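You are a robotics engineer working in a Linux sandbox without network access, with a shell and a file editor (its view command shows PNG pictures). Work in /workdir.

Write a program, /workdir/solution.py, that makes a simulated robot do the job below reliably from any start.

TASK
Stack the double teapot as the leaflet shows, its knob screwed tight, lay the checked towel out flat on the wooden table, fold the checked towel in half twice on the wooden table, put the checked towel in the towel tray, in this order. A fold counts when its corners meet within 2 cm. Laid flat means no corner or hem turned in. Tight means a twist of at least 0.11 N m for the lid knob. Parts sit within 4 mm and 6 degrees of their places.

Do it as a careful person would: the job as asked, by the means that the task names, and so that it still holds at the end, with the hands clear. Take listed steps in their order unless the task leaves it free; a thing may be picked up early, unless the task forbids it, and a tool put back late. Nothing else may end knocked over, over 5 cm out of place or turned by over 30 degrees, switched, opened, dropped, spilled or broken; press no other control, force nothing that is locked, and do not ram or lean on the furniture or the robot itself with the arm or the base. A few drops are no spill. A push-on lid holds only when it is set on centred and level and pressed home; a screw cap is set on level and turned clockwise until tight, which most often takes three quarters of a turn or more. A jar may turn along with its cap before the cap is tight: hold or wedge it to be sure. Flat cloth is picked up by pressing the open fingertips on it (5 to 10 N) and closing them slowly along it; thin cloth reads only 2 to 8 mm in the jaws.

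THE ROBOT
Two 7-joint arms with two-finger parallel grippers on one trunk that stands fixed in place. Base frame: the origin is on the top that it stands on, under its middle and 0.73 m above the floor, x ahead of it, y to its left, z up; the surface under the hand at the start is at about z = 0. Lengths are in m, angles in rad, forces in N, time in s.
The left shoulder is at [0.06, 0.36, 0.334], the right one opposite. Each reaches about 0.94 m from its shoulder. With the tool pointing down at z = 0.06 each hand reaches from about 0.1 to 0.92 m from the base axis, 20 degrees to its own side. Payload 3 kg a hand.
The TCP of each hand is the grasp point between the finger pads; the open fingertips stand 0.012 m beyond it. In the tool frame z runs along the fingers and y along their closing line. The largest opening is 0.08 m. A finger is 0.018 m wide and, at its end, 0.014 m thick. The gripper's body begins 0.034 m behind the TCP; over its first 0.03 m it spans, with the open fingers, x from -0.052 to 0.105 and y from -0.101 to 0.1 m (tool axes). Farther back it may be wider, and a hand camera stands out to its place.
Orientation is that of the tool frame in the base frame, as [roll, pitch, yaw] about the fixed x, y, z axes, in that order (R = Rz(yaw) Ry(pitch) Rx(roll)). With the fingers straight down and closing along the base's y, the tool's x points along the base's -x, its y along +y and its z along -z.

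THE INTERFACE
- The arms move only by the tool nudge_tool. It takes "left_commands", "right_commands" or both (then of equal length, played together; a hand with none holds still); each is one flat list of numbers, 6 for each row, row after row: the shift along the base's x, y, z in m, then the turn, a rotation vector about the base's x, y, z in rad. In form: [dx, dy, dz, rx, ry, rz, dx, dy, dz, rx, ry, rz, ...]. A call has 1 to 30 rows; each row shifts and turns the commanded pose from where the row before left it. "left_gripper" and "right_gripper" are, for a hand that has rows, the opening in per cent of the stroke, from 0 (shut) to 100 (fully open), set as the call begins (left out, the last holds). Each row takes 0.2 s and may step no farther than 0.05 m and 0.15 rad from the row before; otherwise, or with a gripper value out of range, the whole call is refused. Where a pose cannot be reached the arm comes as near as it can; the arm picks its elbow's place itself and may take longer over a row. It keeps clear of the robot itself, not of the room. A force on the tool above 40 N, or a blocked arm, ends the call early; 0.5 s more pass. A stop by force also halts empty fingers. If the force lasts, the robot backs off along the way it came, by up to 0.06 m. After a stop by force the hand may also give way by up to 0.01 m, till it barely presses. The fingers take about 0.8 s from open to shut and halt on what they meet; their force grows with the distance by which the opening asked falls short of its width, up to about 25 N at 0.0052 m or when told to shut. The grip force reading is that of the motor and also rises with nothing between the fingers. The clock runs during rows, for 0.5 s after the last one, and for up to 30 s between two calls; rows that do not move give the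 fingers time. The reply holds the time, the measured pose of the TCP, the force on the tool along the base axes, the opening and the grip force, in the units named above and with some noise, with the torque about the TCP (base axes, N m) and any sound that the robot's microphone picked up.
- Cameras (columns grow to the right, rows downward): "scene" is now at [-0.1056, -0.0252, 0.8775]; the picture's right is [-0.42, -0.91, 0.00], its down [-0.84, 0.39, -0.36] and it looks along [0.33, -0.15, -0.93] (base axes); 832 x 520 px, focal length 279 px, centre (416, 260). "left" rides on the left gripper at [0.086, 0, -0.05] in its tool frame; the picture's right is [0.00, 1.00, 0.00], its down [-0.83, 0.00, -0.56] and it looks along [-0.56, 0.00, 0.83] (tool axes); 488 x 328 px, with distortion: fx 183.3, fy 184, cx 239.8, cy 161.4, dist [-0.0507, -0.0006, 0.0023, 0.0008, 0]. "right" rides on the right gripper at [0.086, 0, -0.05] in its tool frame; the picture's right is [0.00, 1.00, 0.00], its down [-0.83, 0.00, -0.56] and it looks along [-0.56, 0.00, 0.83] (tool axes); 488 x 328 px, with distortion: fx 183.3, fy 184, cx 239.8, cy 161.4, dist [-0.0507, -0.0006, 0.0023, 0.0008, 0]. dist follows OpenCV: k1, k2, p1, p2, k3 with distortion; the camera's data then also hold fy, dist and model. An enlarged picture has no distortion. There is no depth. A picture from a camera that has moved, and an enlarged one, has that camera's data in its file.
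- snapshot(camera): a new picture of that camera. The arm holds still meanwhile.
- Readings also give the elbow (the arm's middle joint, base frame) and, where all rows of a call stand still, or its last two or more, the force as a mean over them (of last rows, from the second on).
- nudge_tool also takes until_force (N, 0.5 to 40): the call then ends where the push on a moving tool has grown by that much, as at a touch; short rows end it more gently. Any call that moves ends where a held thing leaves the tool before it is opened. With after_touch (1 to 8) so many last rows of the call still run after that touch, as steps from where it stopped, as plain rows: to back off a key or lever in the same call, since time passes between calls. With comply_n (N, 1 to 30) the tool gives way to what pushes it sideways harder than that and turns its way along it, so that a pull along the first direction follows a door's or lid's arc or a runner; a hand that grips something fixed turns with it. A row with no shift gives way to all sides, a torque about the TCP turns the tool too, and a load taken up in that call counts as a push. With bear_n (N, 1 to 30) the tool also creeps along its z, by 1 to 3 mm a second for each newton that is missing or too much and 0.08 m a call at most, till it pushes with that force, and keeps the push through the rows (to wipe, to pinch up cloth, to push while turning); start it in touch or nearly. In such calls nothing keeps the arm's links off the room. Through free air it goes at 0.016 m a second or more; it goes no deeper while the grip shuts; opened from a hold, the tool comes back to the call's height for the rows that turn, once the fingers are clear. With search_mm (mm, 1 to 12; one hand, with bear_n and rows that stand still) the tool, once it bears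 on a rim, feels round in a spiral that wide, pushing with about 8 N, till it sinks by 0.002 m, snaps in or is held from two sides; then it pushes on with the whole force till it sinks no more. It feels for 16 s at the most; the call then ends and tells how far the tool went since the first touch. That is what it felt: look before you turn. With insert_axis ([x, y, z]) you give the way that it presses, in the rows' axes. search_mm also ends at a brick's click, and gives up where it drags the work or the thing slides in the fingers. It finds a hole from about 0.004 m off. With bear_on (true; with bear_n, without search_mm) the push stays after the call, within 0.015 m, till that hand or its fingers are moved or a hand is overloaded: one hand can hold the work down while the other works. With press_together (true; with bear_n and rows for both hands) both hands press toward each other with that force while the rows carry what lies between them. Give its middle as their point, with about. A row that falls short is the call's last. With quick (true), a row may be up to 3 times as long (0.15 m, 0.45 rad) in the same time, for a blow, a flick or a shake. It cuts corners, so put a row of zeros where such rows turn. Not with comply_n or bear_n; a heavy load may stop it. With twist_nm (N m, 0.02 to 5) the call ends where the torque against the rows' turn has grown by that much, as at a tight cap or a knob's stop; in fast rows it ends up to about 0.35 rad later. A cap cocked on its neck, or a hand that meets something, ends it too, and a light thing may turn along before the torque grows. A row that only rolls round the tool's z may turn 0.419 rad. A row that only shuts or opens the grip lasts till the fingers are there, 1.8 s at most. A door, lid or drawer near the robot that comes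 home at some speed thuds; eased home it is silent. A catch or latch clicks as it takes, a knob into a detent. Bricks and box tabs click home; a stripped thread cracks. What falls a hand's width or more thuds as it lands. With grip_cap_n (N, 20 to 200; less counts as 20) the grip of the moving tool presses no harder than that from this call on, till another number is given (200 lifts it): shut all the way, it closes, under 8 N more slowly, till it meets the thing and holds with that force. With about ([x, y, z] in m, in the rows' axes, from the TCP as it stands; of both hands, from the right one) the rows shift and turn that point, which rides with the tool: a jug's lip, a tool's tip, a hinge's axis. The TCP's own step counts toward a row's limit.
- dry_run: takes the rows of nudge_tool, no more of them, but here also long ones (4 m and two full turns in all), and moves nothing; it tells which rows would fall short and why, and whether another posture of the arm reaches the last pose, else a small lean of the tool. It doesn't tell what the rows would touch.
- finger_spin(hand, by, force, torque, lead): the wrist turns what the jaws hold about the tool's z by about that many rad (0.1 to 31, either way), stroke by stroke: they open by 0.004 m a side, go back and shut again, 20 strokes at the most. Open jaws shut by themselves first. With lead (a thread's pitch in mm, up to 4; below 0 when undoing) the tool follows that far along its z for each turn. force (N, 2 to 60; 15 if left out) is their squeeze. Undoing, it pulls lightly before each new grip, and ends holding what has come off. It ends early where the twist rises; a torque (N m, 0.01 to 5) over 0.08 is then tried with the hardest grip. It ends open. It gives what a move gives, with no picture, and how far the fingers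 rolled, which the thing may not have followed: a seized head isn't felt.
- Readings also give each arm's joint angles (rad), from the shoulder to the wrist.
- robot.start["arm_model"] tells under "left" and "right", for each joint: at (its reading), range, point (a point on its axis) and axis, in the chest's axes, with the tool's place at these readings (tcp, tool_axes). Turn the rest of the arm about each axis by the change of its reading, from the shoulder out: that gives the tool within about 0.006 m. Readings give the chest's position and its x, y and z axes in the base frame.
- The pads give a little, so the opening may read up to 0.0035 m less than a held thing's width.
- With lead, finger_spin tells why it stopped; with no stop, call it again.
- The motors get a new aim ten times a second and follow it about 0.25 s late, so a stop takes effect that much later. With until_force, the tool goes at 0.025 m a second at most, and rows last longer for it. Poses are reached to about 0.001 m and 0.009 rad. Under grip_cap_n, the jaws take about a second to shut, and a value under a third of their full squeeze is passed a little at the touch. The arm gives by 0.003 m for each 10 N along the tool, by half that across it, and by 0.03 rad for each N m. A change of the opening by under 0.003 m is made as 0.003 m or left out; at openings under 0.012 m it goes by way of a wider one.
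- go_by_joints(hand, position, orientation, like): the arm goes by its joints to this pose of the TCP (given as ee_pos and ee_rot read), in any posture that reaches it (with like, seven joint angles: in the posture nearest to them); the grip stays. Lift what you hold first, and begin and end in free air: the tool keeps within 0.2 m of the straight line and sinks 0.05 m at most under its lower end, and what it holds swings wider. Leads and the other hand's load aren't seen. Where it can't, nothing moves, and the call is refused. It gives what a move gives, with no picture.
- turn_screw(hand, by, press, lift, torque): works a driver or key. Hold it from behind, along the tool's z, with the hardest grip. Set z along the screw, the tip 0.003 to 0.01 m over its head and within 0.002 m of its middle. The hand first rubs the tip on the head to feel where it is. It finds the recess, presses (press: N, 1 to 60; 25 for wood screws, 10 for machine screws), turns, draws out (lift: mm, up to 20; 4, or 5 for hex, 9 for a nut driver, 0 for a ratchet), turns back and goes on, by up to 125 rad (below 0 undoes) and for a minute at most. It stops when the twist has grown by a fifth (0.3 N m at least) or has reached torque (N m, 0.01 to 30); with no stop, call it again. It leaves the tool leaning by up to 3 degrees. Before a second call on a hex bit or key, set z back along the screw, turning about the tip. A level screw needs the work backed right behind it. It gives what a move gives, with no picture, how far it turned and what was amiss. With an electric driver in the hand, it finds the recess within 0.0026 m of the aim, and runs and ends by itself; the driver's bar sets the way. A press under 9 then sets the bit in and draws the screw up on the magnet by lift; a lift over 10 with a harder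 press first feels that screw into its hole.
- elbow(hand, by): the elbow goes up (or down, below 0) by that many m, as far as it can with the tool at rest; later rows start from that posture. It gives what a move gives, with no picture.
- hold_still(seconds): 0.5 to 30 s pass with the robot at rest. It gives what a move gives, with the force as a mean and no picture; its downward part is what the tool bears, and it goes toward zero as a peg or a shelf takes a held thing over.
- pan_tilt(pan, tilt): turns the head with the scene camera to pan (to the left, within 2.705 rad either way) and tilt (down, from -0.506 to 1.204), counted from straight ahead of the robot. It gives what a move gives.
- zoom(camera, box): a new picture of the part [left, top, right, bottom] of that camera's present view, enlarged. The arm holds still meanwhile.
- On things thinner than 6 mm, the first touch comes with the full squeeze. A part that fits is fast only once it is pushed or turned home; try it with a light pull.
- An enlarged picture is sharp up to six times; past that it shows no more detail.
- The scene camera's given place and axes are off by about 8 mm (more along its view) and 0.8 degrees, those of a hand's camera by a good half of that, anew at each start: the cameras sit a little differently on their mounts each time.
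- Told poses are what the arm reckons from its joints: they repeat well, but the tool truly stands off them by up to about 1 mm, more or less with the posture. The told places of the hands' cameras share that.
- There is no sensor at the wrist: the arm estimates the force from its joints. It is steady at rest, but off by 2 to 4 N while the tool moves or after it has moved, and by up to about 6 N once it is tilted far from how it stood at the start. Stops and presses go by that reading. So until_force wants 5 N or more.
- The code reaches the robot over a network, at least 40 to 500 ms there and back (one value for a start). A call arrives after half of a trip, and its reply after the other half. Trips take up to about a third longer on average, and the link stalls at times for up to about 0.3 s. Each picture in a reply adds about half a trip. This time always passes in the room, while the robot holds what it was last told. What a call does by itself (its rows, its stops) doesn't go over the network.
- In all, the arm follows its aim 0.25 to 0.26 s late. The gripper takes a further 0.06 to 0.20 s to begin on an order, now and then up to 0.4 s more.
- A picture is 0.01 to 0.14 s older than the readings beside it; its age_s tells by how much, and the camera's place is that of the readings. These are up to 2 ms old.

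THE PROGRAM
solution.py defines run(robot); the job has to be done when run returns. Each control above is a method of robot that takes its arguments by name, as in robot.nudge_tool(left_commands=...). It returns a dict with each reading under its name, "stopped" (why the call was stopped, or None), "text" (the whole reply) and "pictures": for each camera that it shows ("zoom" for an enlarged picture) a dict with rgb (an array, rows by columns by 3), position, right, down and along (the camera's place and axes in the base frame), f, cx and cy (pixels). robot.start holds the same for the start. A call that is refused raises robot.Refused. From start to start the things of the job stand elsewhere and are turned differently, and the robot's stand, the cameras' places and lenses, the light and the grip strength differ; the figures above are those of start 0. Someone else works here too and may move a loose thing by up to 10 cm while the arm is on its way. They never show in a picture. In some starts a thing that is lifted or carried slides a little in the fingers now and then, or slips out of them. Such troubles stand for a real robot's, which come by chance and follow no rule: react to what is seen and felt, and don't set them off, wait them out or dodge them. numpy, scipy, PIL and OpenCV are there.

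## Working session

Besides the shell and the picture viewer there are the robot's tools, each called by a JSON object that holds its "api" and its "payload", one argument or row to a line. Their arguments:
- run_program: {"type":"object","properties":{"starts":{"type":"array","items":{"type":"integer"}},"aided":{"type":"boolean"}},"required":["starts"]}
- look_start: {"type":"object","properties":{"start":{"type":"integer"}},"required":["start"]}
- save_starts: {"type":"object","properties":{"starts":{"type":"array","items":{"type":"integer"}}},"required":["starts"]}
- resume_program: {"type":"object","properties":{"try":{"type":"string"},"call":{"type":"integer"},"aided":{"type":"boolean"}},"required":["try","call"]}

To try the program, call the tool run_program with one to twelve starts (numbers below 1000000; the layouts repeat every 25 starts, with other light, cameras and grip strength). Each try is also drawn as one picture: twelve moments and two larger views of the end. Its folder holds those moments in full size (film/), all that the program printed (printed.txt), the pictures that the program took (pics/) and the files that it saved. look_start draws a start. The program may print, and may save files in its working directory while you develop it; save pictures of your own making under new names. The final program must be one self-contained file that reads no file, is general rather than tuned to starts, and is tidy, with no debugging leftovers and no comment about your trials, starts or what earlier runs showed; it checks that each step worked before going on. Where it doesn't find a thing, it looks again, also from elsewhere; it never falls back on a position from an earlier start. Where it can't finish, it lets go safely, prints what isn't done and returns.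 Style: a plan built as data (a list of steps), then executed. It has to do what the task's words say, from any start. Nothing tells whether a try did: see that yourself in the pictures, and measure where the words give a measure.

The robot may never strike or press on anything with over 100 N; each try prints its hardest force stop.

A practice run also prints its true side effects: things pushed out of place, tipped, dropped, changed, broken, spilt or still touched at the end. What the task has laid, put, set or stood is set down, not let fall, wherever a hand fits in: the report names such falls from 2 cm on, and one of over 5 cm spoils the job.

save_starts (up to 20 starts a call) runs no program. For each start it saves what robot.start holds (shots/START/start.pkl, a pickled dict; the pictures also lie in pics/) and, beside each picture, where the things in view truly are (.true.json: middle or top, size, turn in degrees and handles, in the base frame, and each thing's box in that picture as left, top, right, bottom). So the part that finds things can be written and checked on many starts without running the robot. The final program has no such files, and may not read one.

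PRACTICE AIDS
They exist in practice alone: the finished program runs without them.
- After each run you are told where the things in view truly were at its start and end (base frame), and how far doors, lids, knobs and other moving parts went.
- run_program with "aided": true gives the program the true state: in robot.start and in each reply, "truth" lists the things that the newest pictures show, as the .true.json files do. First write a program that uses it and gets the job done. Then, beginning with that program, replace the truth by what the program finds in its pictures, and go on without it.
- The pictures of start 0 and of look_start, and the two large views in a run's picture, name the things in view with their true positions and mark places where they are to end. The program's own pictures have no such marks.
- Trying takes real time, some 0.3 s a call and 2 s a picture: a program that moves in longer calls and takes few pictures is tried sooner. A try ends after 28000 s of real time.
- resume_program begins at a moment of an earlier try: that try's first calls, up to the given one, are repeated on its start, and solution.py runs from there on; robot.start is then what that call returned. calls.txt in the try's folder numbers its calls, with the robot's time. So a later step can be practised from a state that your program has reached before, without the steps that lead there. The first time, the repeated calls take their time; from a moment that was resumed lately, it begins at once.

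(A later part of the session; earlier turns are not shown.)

```bash
cd /workdir; cat src/h_survey.py src/i_grasp.py src/j_teapot.py
```

```text
# ---------------------------------------------------------------- looking for the things

PARTS = [TEAPOT, LID, STRAINER, KNOB, COLLAR]
SURE = 0.33
PARKED = Pose(np.array([0.48, 0.51, 0.2]), tool_rot(rad(200)))
# Poses from which the kettle's rim shows how the camera sits: yaw from the arm's direction, height, shift in the tool's x and y.
RIM_VIEWS = [(225, 0.29, -0.06, 0), (320, 0.21, -0.02, 0.03), (225, 0.17, 0, -0.02), (115, 0.21, -0.01, 0.03)]


def overhead(scene, point, height=0.44):
    """A pose of the right hand from which its camera looks nearly straight down on the point."""
    out = scene.table.out
    return within_reach(scene.right, Pose(at_height(point - 0.03 * out, height), tool_rot(scene.table.facing + np.pi, unit(-UP - 0.2 * out))))


def look_at_patch(scene, middle, along=0.185, out=0.125):
    return look(scene.right, at_height(middle, 0) + box([-along, -out, 0], [along, out, 0]) @ [scene.table.along, scene.table.out, UP])


def hide_thing(views, kind, pose):
    for view, hull in itertools.product(views, kind.hulls):
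        view.hide(carry(pose, hull))


def spot_kettle(scene):
    """A wide view of the table, and about where the kettle is in it."""
    arm = scene.right
    for azimuth in rad([15, -15, 45]):
        lookout = Pose(at_height(arm.shoulder + 0.5 * heading(azimuth), 0.47), tool_rot(azimuth + rad(190), unit(-UP - 0.2 * heading(azimuth))))
        scene.rig.follow({hand: [within_reach(hand, Pose(at_height(hand.pose.p, max(hand.pose.p[2], 0.38)), hand.pose.R)), goal]
                          for hand, goal in ((arm, lookout), (scene.left, PARKED))}, gap=STROKE)
        view = look(arm)
        scene.table = Table([view])
        spots = candidates(KETTLE, [view], scene.table.spots(arm.shoulder, 0.9, 2), 1)
        if spots:
            return view, spots[0]
    raise Trouble("the kettle is not in view")


def calibrate(scene):
    """Measures the kettle's place and the error of the camera's mount from views of the kettle's rim."""
    arm, kettle, rim = scene.right, scene.things[KETTLE], KETTLE.edges[:2]
    views, poses = [], []
    for yaw, height, x, y in RIM_VIEWS:
        R = tool_rot(arm.azimuth(kettle.p) + rad(yaw))
        scene.travel(arm, within_reach(arm, Pose(at_height(kettle.p, height) + R @ [x, y, 0], R)))
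        views.append(look(arm, ball(kettle.p + UP * KETTLE.height, 0.062)))
        poses.append(fit(KETTLE, [shifted(kettle, UP * z) for z in (-0.008, 0, 0.008)], views[-1:], 0.016, 0.003, LEVEL)[1])

    def errors(x, found, size):
        pose = shifted(kettle, np.r_[x[6:], 0])
        return np.concatenate([robust_misfit(pose, view.remount(x[:6]), f, size) for view, f in zip(views, found)] + [x[:3] / 0.004, x[3:6] / 0.008])

    x = np.r_[arm.mount, 0, 0]
    for size in (3.0, 0.8, 0.6):
        found = [matches(rim, pose, view, 0.0008) for pose, view in zip(poses, views)]
        x = least_squares(errors, x, args=(found, size), x_scale=0.001).x
        errors(x, found, size)
        poses = [shifted(kettle, np.r_[x[6:], 0])] * len(views)
    if min(quality(rim, poses[0], [view]) for view in views) < 0.45:
        raise Trouble("the views of the kettle do not agree")
    arm.mount, scene.things[KETTLE] = x[:6], poses[0]


def survey(scene):
    """Finds the table's edge, the board, the leaflet, the tray, the kettle and the loose parts."""
    arm = scene.right
    scene.things.clear()
    wide, spot = spot_kettle(scene)
    out, along = scene.table.out, scene.table.along
    middle = spot + 0.05 * along + 0.07 * out
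    arm.go(overhead(scene, middle))
    whole = look_at_patch(scene, middle, 0.4, 0.26)
    tiles = [look_at_patch(scene, middle + 0.17 * i * along + 0.11 * j * out) for i in (-1, 1) for j in (-1, 1)]
    found = detect(KETTLE, [whole], scene.table.spots(middle, 0.4))
    if not found or found[0][0] < SURE:
        raise Trouble("the kettle is not in view")
    kettle = found[0][1]
    scene.things[KETTLE] = Pose(at_height(kettle.p + UP * 0.1 @ kettle.R.T, BOARD_TOP), np.eye(3))
    score, leaflet = find_leaflet([wide, whole], kettle.p + 0.14 * along - 0.22 * out, scene.table.facing)
    scene.leaflet = leaflet if score > 0.7 else None
    calibrate(scene)
    for view in [wide, whole] + tiles:
        view.remount(arm.mount)
    scene.table, scene.tray = Table([wide, whole]), find_tray([wide])
    scene.board = find_board([whole], scene.things[KETTLE], scene.table.facing)
    scene.things[KETTLE] = with_limbs(KETTLE, scene.things[KETTLE], tiles)[1]
    hide_thing(tiles, KETTLE, scene.things[KETTLE])
    for kind in PARTS:
        found = detect(kind, tiles, scene.table.spots(middle, 0.5))
        if found and found[0][0] > 0.4:
            scene.things[kind] = with_limbs(kind, found[0][1], tiles)[1] if kind.limbs else found[0][1]
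            hide_thing(tiles, kind, scene.things[kind])
    for kind in PARTS:
        if kind not in scene.things:
            seek(scene, kind, middle, tiles)


def close_views(scene, kind, pose):
    """Two pictures of a thing from close by, taken where nothing hides it; none if there is no such place."""
    arm, middle = scene.right, carry(pose, kind.centre)
    points, options = scene.obstacles(without=[kind]), []
    above = points[points[:, 2] > middle[2]].tolist() + [-UP]
    for lean, rises in ((0, (0.1, 0.15)), (15, (0.1, 0.15, 0.2)), (30, (0.12, 0.18, 0.25))):
        for yaw, rise in itertools.product(rad(np.arange(0, 360, 20)), rises):
            R = tool_rot(yaw, leaning(heading(arm.azimuth(middle)), rad(lean)))
            pair = [within_reach(arm, Pose(middle + R @ [-0.02, side, -rise - kind.height / 2], R)) for side in (-0.045, 0.045)]
            if not all(arm.reaches(tool) and hand_pixels(tool, middle[None])[0, 1] < 195 for tool in pair):
                continue
            room = min(scene.room(arm, tool, STROKE, points) for tool in pair)
            sight = min(segment_distance(np.array(above), middle, carry(tool, HAND_CAMERA.p)).min() for tool in pair) - kind.radius
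            if room > 0.012:
                options.append((60 * min(sight, 0.005) - 0.3 * abs(arm.roll(pair[0]) - arm.roll(arm.pose)) - 6 * rise, pair))
        if options:
            break
    views = []
    for tool in sorted(best(options)[0][1] if options else [], key=lambda tool: norm(tool.p - arm.pose.p)):
        scene.travel(arm, tool, gap=STROKE)
        views.append(look(arm, ball(middle, norm(kind.solid - kind.centre).max() + 0.015)))
    return views


def inspect(scene, kind, pose):
    """Measures a thing that should be near the pose; tells whether it is there."""
    views = close_views(scene, kind, pose)
    middle = carry(pose, kind.centre)
    guesses = [kind.resting(middle, axis) for axis in kind.axes]
    if middle[2] > 0.09:
        guesses = [shifted(guess, middle - carry(guess, kind.centre)) for guess in guesses]
    score, pose = fit(kind, guesses, views, 0.012, thorough=True) if views else (0.0, pose)
    if score > SURE:
        scene.things[kind] = with_limbs(kind, pose, views)[1] if kind.limbs else pose
    else:
        scene.things.pop(kind, None)
    return score > SURE


def seek(scene, kind, near, views=()):
    """Looks for a loose part, first near a point and then from other places over the table."""
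    scene.things.pop(kind, None)
    out, along, kettle = scene.table.out, scene.table.along, scene.things[KETTLE].p
    places = [near, near + 0.12 * along] + [kettle + a * along + b * out for a, b in ((0.2, 0.12), (-0.15, 0.12), (0.2, -0.1), (-0.15, -0.1), (-0.45, 0))]
    for place in [None] * bool(views) + places:
        if place is not None:
            scene.travel(scene.right, overhead(scene, place, 0.36), gap=STROKE)
            views = [look_at_patch(scene, place, 0.21, 0.15)]
            for other, pose in scene.things.items():
                hide_thing(views, other, pose)
        for score, pose in detect(kind, views, scene.table.spots(near, 0.9))[:2]:
            if score > 0.15 and inspect(scene, kind, pose):
                return
    raise Trouble("the %s is nowhere to be seen" % kind.name)


def locate(scene, kind):
    """The pose of a loose part as it is now."""
    last = scene.things.get(kind)
    if last is None or not inspect(scene, kind, last):
        seek(scene, kind, (last or scene.things[KETTLE]).p)
    return scene.things[kind]


# ---------------------------------------------------------------- taking and setting down the teapot's parts

# touch: height on the part at which the fingers take it; base: what it goes on; rise: its foot above that of its base;
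# leans: angles between the hand and its axis at which it is held well enough to be stacked.
Handling = namedtuple("Handling", "touch width base rise leans")
ALL_LEANS = (0, 10, 20, 35, 45, 55, 67, 80, 90)
HANDLING = {TEAPOT: Handling(0.073, 0.060, KETTLE, 0.092, ALL_LEANS[:3]), STRAINER: Handling(0.050, 0.059, TEAPOT, 0.037, ALL_LEANS[:3]),
            LID: Handling(0.030, 0.004, STRAINER, 0.048, ALL_LEANS[:3]), COLLAR: Handling(0.006, 0.0285, LID, 0.022, ALL_LEANS[:1]),
            KNOB: Handling(0.012, 0.025, LID, 0.032, ALL_LEANS[:2])}
Load = namedtuple("Load", "kind pose")


def opening(kind):
    return min(STROKE, max(HANDLING[kind].width + 0.018, 0.03))


def backed_off(kind, tool):
    """The tool drawn back till the fingers are clear of the part."""
    return shifted(tool, -tool.R[:, 2] * (kind.height - HANDLING[kind].touch + 0.022))


def holds(arm):
    if arm.load is not None and abs(arm.gap - HANDLING[arm.load.kind].width + 0.0005) > 0.0025 + 0.03 * arm.gap:
        arm.load = None
    return arm.load is not None


def crowding(scene, kind, tool, points):
    """The cost of working at a pose: 0 with room to spare, infinite where the arm cannot."""
    arm = scene.right
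    poses = [tool, backed_off(kind, tool)]
    if not all(arm.reaches(pose) for pose in poses):
        return np.inf
    room = min(scene.room(arm, pose, opening(kind), points) for pose in poses)
    return np.inf if room < 0.002 else 150 * max(0.014 - room, 0)


def choose_grasp(scene, kind, pose, things, leans=(), onward=lambda load: 0):
    """The cheapest way to take a part from among these things, or None; onward tells the cost of what follows."""
    arm, axis = scene.right, pose.R[:, 2]
    beneath = scene.stacked if pose.p[2] > 0.06 else []
    points = np.vstack([scene.obstacles(things, [kind] + beneath)] + [carry(pose, limb) for limb in kind.hulls[1:] if kind.limbs])
    level = unit(np.cross(UP, axis) + [1e-6, 0, 0])
    options = []
    for spin, lean in itertools.product(rad(np.arange(0, 360, 15)), {rad(way * lean) for lean in leans or HANDLING[kind].leans for way in (1, -1)}):
        closing = turn(axis * spin) @ level
        pointing = turn(closing * lean) @ -axis
        R, deep = np.column_stack([np.cross(closing, pointing), closing, pointing]), abs(lean) > 0.5
        for aside in (0, -0.005, 0.005) if pointing[2] < -0.6 and abs(closing[2]) < 0.45 else ():
            tool = Pose(pose.p + axis * HANDLING[kind].touch + R @ [aside, 0, 0 if deep else -0.007], R)
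            awkward = 6 * abs(lean) + 3 * abs(closing[2]) + 2 * (1 + pointing[2]) + 500 * abs(aside)
            options.append((awkward + 0.2 * abs(arm.roll(tool) - arm.roll(arm.pose)), tool, 0.009 if deep else 0.0035))
    cheapest, choice = np.inf, None
    for cost, tool, spare in sorted(options, key=lambda option: option[0]):
        if cost > cheapest:
            break
        lift = max(0.001 - min(scene.headroom(tool, gap)[0] for gap in (opening(kind), HANDLING[kind].width)), 0)
        if lift < spare:
            tool = shifted(tool, -lift * tool.R[:, 2])
            cost += 400 * lift + crowding(scene, kind, tool, points)
            cost += onward(Load(kind, compose(inverse(tool), pose))) if cost < cheapest else 0
            if cost < cheapest:
                cheapest, choice = cost, tool
    return choice


def choose_setting(scene, load, goals, points):
    """The cost and the tool's pose for the easiest of these poses of the held part."""
    arm = scene.right
    tools = [compose(goal, inverse(load.pose)) for goal in goals]
    costs = [crowding(scene, load.kind, tool, points) + 0.2 * abs(arm.roll(tool) - arm.roll(arm.pose)) + max(abs(arm.roll(tool)) - 2.2, 0) for tool in tools]
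    return min(costs), tools[int(np.argmin(costs))]


def spun(pose):
    return [Pose(pose.p, turned(angle) @ pose.R) for angle in rad(np.arange(0, 360, 20))]


def feel_way(arm, goal, beyond=0.0, force=6.0):
    """Moves straight to the goal, and up to beyond past it, till it touches; tells whether it got to the goal."""
    way = unit(goal.p - arm.pose.p)
    for more in (0, 1.5, 3):
        rest = goal.p + beyond * way - arm.pose.p
        arm.nudge(rest, int(norm(rest) / 0.004) + 1, until_force=force + more)
        if (goal.p - arm.pose.p) @ way < 0.003:
            return True
    return False


def pick(scene, kind, tool):
    """Takes a part and lifts it, after a last look that it is still where it was."""
    arm, pose = scene.right, scene.things[kind]
    scene.travel(arm, backed_off(kind, tool), gap=STROKE)
    score, seen = fit(kind, [pose], [look(arm, ball(carry(pose, kind.centre), 1.3 * norm(kind.solid - kind.centre).max()))], 0.004, 0, FLAT)
    if score < 0.25 or norm(seen.p - pose.p) > 0.003:
        raise Trouble("the %s is no longer where it was" % kind.name)
    tool = shifted(tool, seen.p - pose.p)
    arm.go(backed_off(kind, tool), gap=opening(kind))
    if not feel_way(arm, tool, force=9.0):
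        raise Trouble("the fingers met something above the " + kind.name)
    arm.set_gap(0)
    local = compose(inverse(arm.pose), seen)
    arm.load = Load(kind, shifted(local, [0, -carry(local, UP * HANDLING[kind].touch)[1], 0]))
    if holds(arm):
        del scene.things[kind]
        arm.go(within_reach(arm, shifted(arm.pose, UP * (0.06 if pose.p[2] > 0.06 else 0.03))), speed=0.1)
    if not holds(arm):
        scene.things[kind] = pose
        raise Trouble("the fingers missed the " + kind.name)


def release(scene):
    """Lets go of the part where it is and draws the fingers off it."""
    arm, kind = scene.right, scene.right.load.kind
    scene.things[kind], arm.load = compose(arm.pose, arm.load.pose), None
    arm.set_gap(opening(kind))
    arm.go(backed_off(kind, arm.pose), speed=0.1)


def seen_in_hand(scene, view):
    """Corrects the held part's pose in the hand where a picture shows that it has slid or swung."""
    arm, kind = scene.right, scene.right.load.kind
    pose = compose(arm.pose, arm.load.pose)
    unmoved = quality(kind.edges, refine(kind.edges, pose, [view], (0.0002, 0.0002, 0.0001, 0.003, 0.003, 1e-4), (0.001, 0.0006)), [view])
    swung = [about(pose, UP * HANDLING[kind].touch, turn(arm.load.pose.R[1] * angle)) for angle in rad([0, -5, 5, -10, 10, -17, 17])]
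    found = fit(kind, swung, [view], 0.006, 0.006, thorough=True)[1]
    if quality(kind.edges, found, [view]) > max(unmoved + 0.06, 0.3):
        arm.load = Load(kind, compose(inverse(arm.pose), found))
    hide_thing([view], kind, compose(arm.pose, arm.load.pose))


def free_places(scene, kind, things):
    """Upright poses on bare, flat wood from which the part is easily taken while these things stand."""
    arm, table = scene.right, scene.table
    spots = GRID[::5, ::5][grown(table.bare, -(kind.radius + 0.02) / CELL)[::5, ::5]]
    spots[:, 2] = BOARD_TOP * (scene.off_board(spots) < 0)
    size = norm(kind.solid[:, :2]).max()
    apart = cKDTree(scene.obstacles(without=[kind])[:, :2]).query(spots[:, :2])[0] - size
    spots = spots[(np.abs(scene.off_board(spots)) > kind.radius + 0.01) & (apart > 0.03) & (spots @ table.out < table.edge - 0.07)]
    costs = norm(spots - scene.things[KETTLE].p) + 3 * np.maximum(np.abs(norm((spots - arm.shoulder)[:, :2]) - 0.52) - 0.12, 0)
    places = (Pose(spot, np.eye(3)) for spot in spots[np.argsort(costs)][:150:2])
    return list(itertools.islice((place for place in places if choose_grasp(scene, kind, place, things, (0,))), 8))


def set_down(scene, goals):
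    """Sets the held part down at the easiest of these poses."""
    arm, kind = scene.right, scene.right.load.kind
    cost, tool = choose_setting(scene, arm.load, goals, scene.obstacles())
    if np.isinf(cost):
        raise Trouble("no room to set the %s down" % kind.name)
    scene.travel(arm, shifted(tool, UP * 0.02))
    feel_way(arm, tool, 0.006)
    release(scene)


def let_go(scene):
    """Sets down what is still held."""
    if holds(scene.right):
        set_down(scene, [goal for place in free_places(scene, scene.right.load.kind, scene.things) for goal in spun(place)])


def set_aside(scene, kind, things):
    """Moves a part to a handy place, upright if the hand can do that in one go, else turned so that it can next time."""
    pose, points = scene.things[kind], scene.obstacles(without=[kind])
    places = free_places(scene, kind, things)
    upright = [goal for place in places for goal in spun(place)]
    lying = []
    for place, aside in itertools.product(places, (0, -0.8, 0.8)):
        R = turned(scene.right.azimuth(place.p) + np.pi + aside - bearing(pose.R[:, 2])) @ pose.R
        lying.append(Pose(at_height(place.p - R @ kind.centre, place.p[2] - (kind.solid @ R[2]).min()), R))
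    for goals in (upright, lying) if places else ():
        costs = {}

        def onward(load):
            key = tuple(load.pose.R[:, 2].round(2))
            if key not in costs:
                costs[key] = choose_setting(scene, load, goals, points)[0]
            return costs[key]

        tool = choose_grasp(scene, kind, pose, scene.things, ALL_LEANS, onward)
        if tool is not None:
            pick(scene, kind, tool)
            return set_down(scene, goals)
    raise Trouble("no way to take the " + kind.name)


# ---------------------------------------------------------------- the teapot

SCREW_STROKE, ROLL_START = 5.2, -3.3
GIVE = 0.00046
STUD_FOOT = 0.217


def seat_of(kind, things):
    """The pose that a part is to have in the stack."""
    base = HANDLING[kind].base
    mouth = carry(things[base], UP * base.height)
    return Pose(mouth + UP * (HANDLING[kind].rise - base.height), turned(bearing(things[KETTLE].R[:, 0])))


def settings(scene, kind):
    seat = seat_of(kind, scene.things)
    return [seat] if kind.limbs else spun(seat)


def finished_stack(scene):
    """The things as they will stand when all is stacked."""
    things = dict(scene.things)
    for kind in HANDLING:
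        things[kind] = things[kind] if kind in scene.stacked else seat_of(kind, things)
    return things


def clear_the_way(scene):
    """Moves the parts that the growing stack would put out of the arm's reach."""
    stack = finished_stack(scene)
    for index, kind in list(enumerate(HANDLING))[1:]:
        things = dict(scene.things)
        things.update({earlier: stack[earlier] for earlier in list(HANDLING)[:index]})

        def blocked():
            return choose_grasp(scene, kind, scene.things[kind], things) is None

        if kind not in scene.things or tilt_of(scene.things[kind]) > rad(35) or blocked():
            for _ in range(4):
                locate(scene, kind)
                if not blocked():
                    break
                set_aside(scene, kind, things)


def fetch(scene, kind):
    """Takes a part in such a way that it can be put in its place."""
    for _ in range(3):
        pose, points = locate(scene, kind), scene.obstacles(without=scene.stacked + [kind])
        goals = settings(scene, kind)[::3]
        tool = choose_grasp(scene, kind, pose, scene.things, onward=lambda load: choose_setting(scene, load, goals, points)[0])
        if tool is not None:
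            return pick(scene, kind, tool)
        set_aside(scene, kind, scene.things)
    raise Trouble("no way to take the " + kind.name)


def find_stack_again(scene):
    """Looks from higher up for the stack, which is not where it was."""
    arm, top = scene.right, scene.stacked[-1]
    pose = scene.things[top]
    scene.travel(arm, within_reach(arm, Pose(carry(pose, UP * (top.height + 0.2)) - 0.09 * arm.pose.R[:, 0], arm.pose.R)))
    view = look(arm, ball(carry(pose, top.centre), 0.17))
    if arm.load is not None:
        hide_thing([view], arm.load.kind, compose(arm.pose, arm.load.pose))
    score, found = fit(top, [scan(top.edges, pose, [view], 0.004, 0.12, 0)[1]], [view], 0.005, 0, FLAT)
    if score < 0.25:
        raise Trouble("the %s is not in view" % top.name)
    for kind in scene.stacked:
        scene.things[kind] = shifted(scene.things[kind], found.p - pose.p)
    if top.limbs:
        scene.things[top] = with_limbs(top, found, [view])[1]


def line_up(scene, kind):
    """Brings the held part over its place, measuring both in one picture; gives the tool's pose with the part seated."""
    arm, base = scene.right, HANDLING[kind].base
    for attempt in range(3):
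        cost, tool = choose_setting(scene, arm.load, settings(scene, kind), scene.obstacles(without=scene.stacked))
        if np.isinf(cost):
            raise Trouble("the %s cannot be brought to its place as it is held" % kind.name)
        hover = UP * (base.height - HANDLING[kind].rise + 0.012)
        scene.travel(arm, shifted(tool, hover - 1.1 * kind.radius * unit(at_height(tool.R[:, 0], 0))))
        if not holds(arm):
            raise Trouble("the %s has left the fingers" % kind.name)
        held = compose(arm.pose, arm.load.pose)
        view = look(arm, np.vstack([tube(carry(held, kind.hulls[0]), 7), carry(scene.things[base], base.edges[1][1] * [1.2, 1.2, 1])]))
        seen_in_hand(scene, view)
        score, found = fit(base, [scene.things[base]], [view], 0.005, 0, FLAT)
        if score > SURE:
            scene.things[base] = found
            held, seat = compose(arm.pose, arm.load.pose), seat_of(kind, scene.things)
            R = seat.R if kind.limbs else swing(held.R[:, 2], UP) @ held.R
            tool = compose(Pose(seat.p, R), inverse(arm.load.pose))
            arm.go(shifted(tool, hover), speed=0.1)
            arm.go(shifted(tool, hover - UP * 0.006))
            return tool
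        find_stack_again(scene)
    raise Trouble("the %s is not clearly seen" % base.name)


def stack(scene, kind):
    """Puts a part in its place in the stack and checks that it sits there."""
    arm = scene.right
    if not holds(arm):
        fetch(scene, kind)
    for _ in range(2):
        seated = line_up(scene, kind)
        if feel_way(arm, seated, 0.005):
            break
        arm.go(shifted(arm.pose, UP * 0.025), speed=0.1)
    else:
        let_go(scene)
        raise Trouble("the %s does not go into its place" % kind.name)
    release(scene)
    if not inspect(scene, kind, scene.things[kind]):
        raise Trouble("the %s is not on the stack" % kind.name)
    pose, seat = scene.things[kind], seat_of(kind, scene.things)
    off = carry(pose, kind.centre) - carry(seat, kind.centre)
    askew = norm(rotvec(pose.R @ seat.R.T)) if kind.limbs else tilt_of(pose)
    if norm(off[:2]) > 0.0035 or abs(off[2]) > 0.0035 or askew > rad(5 if kind.radius > 0.02 else 9):
        raise Trouble("the %s does not sit right" % kind.name)
    scene.stacked.append(kind)


def screw_knob(scene):
    """Screws the knob down while pressing on it, which keeps the lid from turning along, and tries whether it is tight."""
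    arm = scene.right
    stud = at_height(carry(scene.things[KNOB], KNOB.centre) + carry(scene.things[LID], UP * LID.height), 0) / 2 + UP * STUD_FOOT

    def stroke(height, press, angle, **options):
        back = arm.reading("joint angles")[6] - (ROLL_START if angle > 2 else min(0.0, arm.reading("joint angles")[6]))
        arm.set_gap(0.038)
        arm.go(Pose(stud + UP * height, tool_rot(tool_yaw(arm.pose.R))))
        arm.nudge(0 * UP, int(back / 0.4) + 1, back)
        if abs(arm.set_gap(0) - HANDLING[KNOB].width) > 0.004:
            raise Trouble("the knob is not between the fingers")
        arm.nudge(-UP * GIVE * press, 2 + (press > 12), rest=int(press > 12))
        tight = arm.nudge(-UP * 0.0001 * angle, int(angle / (0.38 if angle > 2 else 0.12)) + 1, -angle, **options)
        arm.go(Pose(stud + UP * height, arm.pose.R), speed=0.02)
        return tight

    scene.travel(arm, Pose(stud + UP * 0.045, tool_rot(tool_yaw(arm.pose.R))), gap=0.038)
    for strokes in (5, 2, 2):
        for _ in range(strokes):
            stroke(0.019, 10, SCREW_STROKE)
        stroke(0.0135, 26, 1.2)
        if stroke(0.0135, 22, 0.5, twist_nm=0.13):
            break
    else:
        raise Trouble("the knob does not get tight")
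    arm.set_gap(0.045)
    arm.go(shifted(arm.pose, UP * 0.05), speed=0.1)
```

```bash
cd /workdir; for s in 100 101 104; do ls -d runs/171_start$s 2>/dev/null; done; ls -d runs/171_*; cat dev/jj; cat dev/x_whole.py
```

```text
runs/171_start106
runs/171_start107
runs/171_start108
runs/171_start111
runs/171_start113
runs/171_start114
runs/171_start115
runs/171_start117
runs/171_start120
runs/171_start121
runs/171_start122
runs/171_start124
#!/usr/bin/env python
# jj RUN_start a b [L|R|LR]: joints and TCP in table coordinates
import sys,numpy as np
st=int(sys.argv[1].split('start')[1])%25; B=np.array([[0,-1,0],[1,0,0],[0,0,1]]) if st in(2,10,16,24) else np.array([[.70711,-.70711,0],[.70711,.70711,0],[0,0,1]]); f=lambda p:str(np.round(1000*B@p).astype(int).tolist()).replace(' ','')
for l in open('/workdir/runs/%s/joints.txt'%sys.argv[1]):
    a=np.array(l.split(),float)
    if int(sys.argv[2])<=a[0]<=int(sys.argv[3]):
        print(int(a[0]),*[h+' '+' '.join('%.1f'%x for x in a[j:j+7])+' '+f(a[p:p+3])+' el'+f(a[e:e+3])+' g%.1f'%(100*a[g]) for h,j,p,e,g in(('L',1,15,21,27),('R',8,18,24,28)) if h in (sys.argv[4:] or ['LR'])[0]])
LOOSE=False; HANG=0
_stage1=stage
def stage(sc,label):
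    if label not in ('end','free'): return
    _stage1(sc,label)
    if label=='free' and 'checked towel' in _TR: C=truth(); log('  TRAY',spread(C),ts(C-C[2]*[1,1,0]),_TR['checked towel']['top_z'],'c%d'%_N[0])
def _surveyed(r,sc):
    json.dump([sc.right.mount.tolist(),sc.right.wood.tolist()],open('mount.json','w'))
    bad=[k.name+_err(k,p) for k,p in sc.things.items() if _NAMES[k.name] in _TR and norm(carry(p,k.centre)-_TR[_NAMES[k.name]]['centre'])>0.012]
    if bad: log('  survey',*bad)
_trouble_with2=trouble_with; _T=[0]
class Stop(Exception): pass
def trouble_with(scene,name,action,*a):
    t=_trouble_with2(scene,name,action,*a)
    if t is None and name=='find the things': _surveyed(None,scene)
    if t is not None and ('towel' in name):
        _T[0]+=1
        if _T[0]>5: raise Stop
    return t
_run=run
def run(robot):
    try: _run(robot)
    except Stop: pass
```

```bash
cd /workdir; for s in 107 111 114 117 120 121 122 113; do echo == $s; grep -n "other arm" runs/171_start$s/log.txt | head -2 | cut -c1-260; done; grep -n "other arm" runs/171_start107/calls.txt | head -3 | cut -c1-400; sed -n 1,3p runs/171_start107/calls.txt | cut -c1-300
```

```text
== 107
10:423    call 239  ['left (row 4: the arm would meet the other arm; short by 0.008 m and 0.017 rad)'] [0.4639, 0.0644, 0.1193]
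12:427    call 243  ['left (row 2: the arm would meet the other arm; short by 0.013 m and 0.0 rad)'] [0.454, 0.0735, 0.1566]
== 111
10:472    call 246  ['left (row 5: the arm would meet the other arm; short by 0.021 m and 0.035 rad)'] [0.4626, 0.0651, 0.1192]
12:477    call 250  ['left (row 1: the arm would meet the other arm; short by 0.005 m and 0.0 rad)'] [0.4531, 0.0739, 0.156]
== 114
10:429    call 248  ['left (row 5: the arm would meet the other arm; short by 0.037 m and 0.07 rad)'] [0.4779, 0.0495, 0.1187]
12:433    call 252  ['left (row 2: the arm would meet the other arm; short by 0.013 m and 0.0 rad)'] [0.4684, 0.0592, 0.1563]
== 117
12:470    call 273  ['left (row 4: the arm would meet the other arm; short by 0.025 m and 0.052 rad)'] [0.463, 0.0645, 0.1192]
14:475    call 277  ['left (row 2: the arm would meet the other arm; short by 0.013 m and 0.0 rad)'] [0.4525, 0.0739, 0.1568]
== 120
13:506    call 288  ['left (row 4: the arm would meet the other arm; short by 0.016 m and 0.035 rad)'] [0.4512, 0.0767, 0.119]
15:510    call 292  ['left (row 2: the arm would meet the other arm; short by 0.013 m and 0.0 rad)'] [0.4424, 0.0857, 0.1567]
== 121
10:403    call 239  ['left (row 4: the arm would meet the other arm; short by 0.017 m and 0.035 rad)'] [0.4622, 0.0677, 0.1187]
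12:407    call 243  ['left (row 1: the arm would meet the other arm; short by 0.006 m and 0.0 rad)'] [0.4523, 0.0777, 0.1555]
== 122
14:617    call 341  ['left (row 5: the arm would meet the other arm; short by 0.02 m and 0.035 rad)'] [0.4554, 0.0028, 0.1187]
16:621    call 345  ['left (row 2: the arm would meet the other arm; short by 0.013 m and 0.0 rad)'] [0.4454, 0.0122, 0.1565]
== 113
1 4.8 s nudge_tool
2 4.9 s zoom
3 6.6 s nudge_tool
```

```bash
cd /workdir; dev/jj 171_start107 228 246; echo; dev/jj 171_start122 336 344; echo; grep -n "fold" runs/171_start115/log.txt | head; cat runs/171_start115/log.txt | cut -c1-200 | head -30
```

```text
228 L 1.0 0.8 0.3 1.8 -0.4 0.6 -0.8 [349,4,15] el[59,223,502] g49.9 R 0.7 0.6 0.1 2.1 -0.1 0.4 -0.1 [327,365,14] el[320,43,537] g49.9
229 L 1.0 0.8 0.3 1.8 -0.4 0.6 -0.8 [349,5,14] el[58,222,502] g49.9 R 0.7 0.6 0.1 2.1 -0.1 0.4 -0.1 [327,365,14] el[320,43,537] g49.9
230 L 1.0 0.8 0.3 1.8 -0.4 0.6 -0.8 [349,5,14] el[58,223,502] g2.8 R 0.7 0.6 0.0 2.1 -0.1 0.4 -0.1 [327,366,14] el[320,43,536] g2.8
231 L 1.0 0.8 0.3 1.9 -0.4 0.6 -0.8 [348,4,25] el[54,224,508] g2.8 R 0.7 0.6 0.1 2.1 -0.1 0.4 -0.1 [327,365,26] el[320,37,544] g2.8
232 L 0.8 0.4 0.4 1.9 -0.2 0.8 -0.9 [349,35,170] el[-8,256,586] g2.8 R 0.7 0.4 0.1 2.0 -0.0 0.8 -0.1 [327,395,170] el[315,-20,597] g2.8
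234 L 1.0 0.7 0.3 1.7 -0.5 0.5 -0.8 [465,11,165] el[35,232,537] g2.8 R 0.7 0.4 -0.1 2.0 -0.5 0.7 0.1 [469,371,167] el[327,-22,598] g2.8
235 L 1.3 0.6 -0.1 2.1 -0.9 0.1 -0.3 [309,12,44] el[6,186,550] g2.8 R 0.9 0.6 -0.1 2.0 -0.5 0.6 0.5 [311,373,46] el[274,34,547] g2.8
236 L 1.4 0.6 -0.2 2.2 -1.0 0.0 -0.1 [279,13,18] el[0,160,541] g2.8 R 0.9 0.7 -0.1 2.0 -0.5 0.6 0.6 [283,373,19] el[262,47,530] g2.8
237 L 1.4 0.6 -0.2 2.2 -1.0 0.1 -0.1 [279,13,26] el[-2,165,547] g39.7 R 0.9 0.7 -0.1 2.0 -0.5 0.6 0.6 [283,373,26] el[262,43,535] g39.7
238 L 1.2 0.4 0.0 2.3 -0.8 0.2 -0.4 [279,13,117] el[-44,215,601] g39.7 R 0.9 0.5 -0.1 2.0 -0.5 0.8 0.5 [283,373,119] el[271,-2,583] g39.7
239 L 0.9 -0.0 0.4 2.6 -0.0 0.5 -1.1 [180,104,153] el[-141,261,651] g79.7 R 0.9 0.5 -0.1 2.0 -0.5 0.8 0.5 [283,373,119] el[271,-2,583] g39.7
240 L 0.9 -0.0 0.4 2.6 -0.0 0.5 -1.1 [180,104,153] el[-141,261,651] g79.7 R 0.9 0.5 -0.1 2.0 -0.5 0.8 0.5 [283,373,119] el[271,-2,583] g54.6
241 L 0.9 -0.0 0.4 2.6 -0.0 0.5 -1.1 [180,104,153] el[-141,261,651] g79.7 R 0.9 0.4 0.0 2.0 -0.5 0.8 0.5 [269,373,157] el[276,-19,597] g54.6
242 L 0.9 -0.0 0.4 2.6 -0.0 0.5 -1.1 [180,104,153] el[-141,261,651] g79.7 R 0.9 0.4 0.0 2.0 -0.5 0.8 0.5 [269,373,157] el[276,-19,597] g54.6
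243 L 0.9 -0.0 0.4 2.6 -0.0 0.5 -1.1 [180,104,157] el[-145,261,652] g79.7 R 0.9 0.4 0.0 2.0 -0.5 0.8 0.5 [269,373,157] el[276,-19,597] g54.6
244 L 0.9 -0.0 0.4 2.6 -0.0 0.5 -1.1 [180,104,157] el[-145,261,652] g79.7 R 0.9 0.4 0.0 2.0 -0.5 0.8 0.5 [269,373,157] el[276,-19,597] g54.6
245 L 0.9 -0.0 0.4 2.6 -0.0 0.5 -1.1 [180,104,157] el[-145,261,652] g79.7 R 0.9 0.4 0.0 2.0 -0.5 0.8 0.5 [269,373,157] el[276,-19,597] g69.8
246 L 0.9 -0.0 0.4 2.6 -0.0 0.5 -1.1 [180,104,157] el[-145,261,652] g79.7 R 0.9 0.3 0.1 2.0 -0.5 0.9 0.5 [255,374,195] el[274,-35,608] g69.8

336 L 1.1 0.8 0.1 1.4 -0.4 0.7 -0.9 [505,-37,165] el[51,187,493] g2.7 R 1.0 0.3 -0.6 2.2 -0.3 0.6 -0.0 [506,324,167] el[301,-37,610] g2.7
337 L 1.4 0.7 -0.1 2.0 -0.6 0.2 -0.5 [351,-37,45] el[12,155,524] g2.7 R 1.2 0.6 -0.5 2.2 -0.3 0.4 0.3 [350,325,46] el[236,13,563] g2.7
338 L 1.7 0.7 -0.3 2.1 -0.0 0.1 -0.9 [319,-36,17] el[-23,99,512] g2.7 R 1.2 0.6 -0.4 2.2 -0.2 0.4 0.3 [320,322,19] el[218,24,546] g2.7
339 L 1.7 0.7 -0.3 2.1 -0.0 0.1 -0.9 [319,-36,24] el[-26,101,517] g39.9 R 1.3 0.6 -0.4 2.2 -0.2 0.4 0.3 [319,323,27] el[218,19,551] g39.7
340 L 1.7 0.5 -0.4 2.1 -0.1 0.2 -0.9 [320,-37,118] el[-61,134,573] g39.9 R 1.3 0.4 -0.5 2.3 -0.3 0.6 0.3 [320,323,119] el[240,-34,602] g39.7
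341 L 1.7 0.1 -0.4 2.5 -0.1 0.4 -1.0 [209,61,146] el[-118,228,639] g79.8 R 1.3 0.4 -0.5 2.3 -0.3 0.6 0.3 [320,324,119] el[240,-34,602] g39.7
342 L 1.7 0.1 -0.4 2.5 -0.1 0.4 -1.0 [209,61,146] el[-118,227,639] g79.8 R 1.3 0.4 -0.5 2.3 -0.3 0.6 0.3 [320,324,119] el[240,-34,602] g54.6
343 L 1.7 0.1 -0.4 2.5 -0.1 0.4 -1.0 [209,61,146] el[-118,227,639] g79.8 R 1.3 0.3 -0.5 2.3 -0.3 0.7 0.3 [306,323,157] el[248,-57,617] g54.6
344 L 1.7 0.1 -0.4 2.5 -0.1 0.4 -1.0 [209,61,146] el[-118,227,639] g79.8 R 1.3 0.3 -0.5 2.3 -0.3 0.7 0.3 [306,323,156] el[248,-57,617] g54.6

26:595 TROUBLE put the towel in the t | the towel is not neatly folded twice c355-362
27:595 TROUBLE turn the folded towel  | the towel is not neatly folded twice c362-362
28:595 TROUBLE fold the towel again | the towel is not neatly folded once c362-362
29:595 TROUBLE fold the towel once | the towel is not lying flat c362-362
301    call 192 in row 3 (right hand): the torque grew by the amount asked; the commande [] [0.5601, -0.3161, 0.2298]
304 ok find c16 move c38 teapot c59 strainer c80 lid c101 collar c122 knob c143 screw c195
307 ok find c197
327    spike in row 1 (right hand 207
327    spike in row 1 (right hand 208
330    spike in row 5 (right hand 210
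341   pinch l 2.5 (F2 z0.2) r 2.7 (F-0 z-0.4)
374   see 0.1139 [291 392 293 400] mis 13 c229 open 1.0 top 0.007 z [1 1]
408   see 0.1148 [292 389 299 397] mis 14 c244 open 1.0 top 0.007 z [1 1]
408   e+3.9
408   e-1.9
435   pinch r 2.9 (F0 z0.6) l 2.7 (F3 z-0.1)
459   see 0.0602 [145 412 145 399] mis 20 c268 F1 [-2,15,-4] [1,10,0] e418
470   slide [-1,48,0]
473   see 0.0598 [147 405 149 404] mis 18 c276 F1 [-3,13,-6] [2,9,0] e418
504   see 0.0323 [143 198 168 208] mis 11 c295 F2 15 [[-4,11,7],[2,9,1],[0,0,1],[-2,14,6]] z22
521   slide [-86,101,0]
525   see 0.0310 [166 205 140 191] mis 10 c308 F2 13 [[4,-11,5],[-3,-9,1],[0,0,2],[-1,-13,4]] z22
529   see 0.0312 [167 205 141 189] mis 11 c312 F2 13 [[4,-11,5],[-3,-9,1],[0,0,2],[-1,-13,4]] z22
539   slide [26,27,0]
542   see 0.0314 [167 203 142 189] mis 11 c320 F2 13 [[5,-11,6],[-2,-11,1],[0,0,1],[2,-13,4]] z22
553   slide [-1,55,0]
556   see 0.0310 [167 201 141 193] mis 11 c328 F2 13 [[4,-10,6],[-1,-10,1],[0,0,1],[2,-13,4]] z22
574 TROUBLE put the towel in the t | the arm has no room over the tray c308-348
595   see 0.0190 [165 119 148 103] mis 16 c362 F2 94 [[2,-94,26],[-1,-5,22],[0,0,23],[-1,-80,24]] z37
595 TROUBLE put the towel in the t | the towel is not neatly folded twice c355-362
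595 TROUBLE turn the folded towel  | the towel is not neatly folded twice c362-362
595 TROUBLE fold the towel again | the towel is not neatly folded once c362-362
595 TROUBLE fold the towel once | the towel is not lying flat c362-362
595 TROUBLE pull the towel square | the towel is not lying flat c362-362
```

```bash
cd /workdir; sed -n 336,352p runs/171_start115/calls.txt | cut -c1-200; grep -n "dry\|short" runs/171_start115/printed.txt | tail -12 | cut -c1-300; ls runs/171_start115; cat dev/x_w.py | head -80
```

```text
336 567.2 s nudge_tool
337 568.2 s nudge_tool
338 569.4 s nudge_tool
339 573.5 s nudge_tool
340 573.6 s dry_run
341 573.6 s dry_run
342 573.7 s dry_run
343 573.7 s dry_run
344 573.8 s dry_run
345 573.9 s dry_run
346 573.9 s dry_run
347 573.9 s dry_run
348 574.0 s dry_run
349 577.0 s nudge_tool
350 578.7 s nudge_tool
351 580.1 s nudge_tool
352 581.2 s nudge_tool
calls.txt
data.json
film
film.png
joints.txt
log.txt
mount.json
pics
printed.txt
solution.py
import json
_D={}
def rec(sc,label,**k):
    if 'checked towel' not in _TR: return
    T=sc.table; B=np.array([T.along,T.out,UP]).T; f=lambda p:np.round(1000*np.asarray(p)@B,1).tolist()
    _D.setdefault(label,[]).append(dict(C=f(truth()),top=_TR['checked towel']['top_z'],l=f(sc.left.pose.p),r=f(sc.right.pose.p),g=[sc.left.gap,sc.right.gap],c=_N[0],t=sc.rig.state['t'],**{a:f(b) for a,b in k.items()})); json.dump(_D,open('data.json','w'))
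def stage(sc,label):
    if label=='stretched' and HANG: C=tiny(sc); log('  stretched',ts(C),sc.left.reading('wrist_force'),sc.right.reading('wrist_force'))
    if label=='doubled' and HANG: C=tiny(sc); log('  hang',ts(C[0]-C[3]),ts(C[1]-C[2]))
    if label not in('held 2','half','end','hung','held 4','in','free'): return
    if label!='free': sc.right.rig.call('zoom',camera='right',box=[0,0,488,328])
    rec(sc,label)
def seen(sc,corner,b): sc.corner=corner; rec(sc,'seen',corner=corner,beyond=b)
_wrap('look_at_towel',lambda r,sc,*a:rec(sc,'look',quad=r))
def towel_only(robot,*more):
    sc=fake_scene(robot)
    carry_out(sc,[Step('lay',lay_flat,(),2),Step('fold once',fold_once,(),1),Step('fold again',fold_twice,(),1)]+[Step(f.__name__,f,(),1) for f in more])
    return sc
_lies=lies
def lies(sc,form):
    # loose teapot parts lie beside the towel only in towel-only runs
    if form is SPREAD or not LOOSE: return _lies(sc,form)
    m=Outline.misfit; Outline.misfit=lambda *a:0
    try: return _lies(sc,form)
    finally: Outline.misfit=m
LOOSE=True
def _crease(r,sc,a,b):
    if 'checked towel' in _TR:
        C=truth(); k=[norm(C-p).argmin() for p in (a,b)]; u=level(C[k[1]]-C[k[0]]); d=r-C[k].mean(0); log('  e%+.1f'%(1000*d@u*np.sign(u@sc.table.along)))
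_wrap('crease_end',_crease)
HANG=1
```

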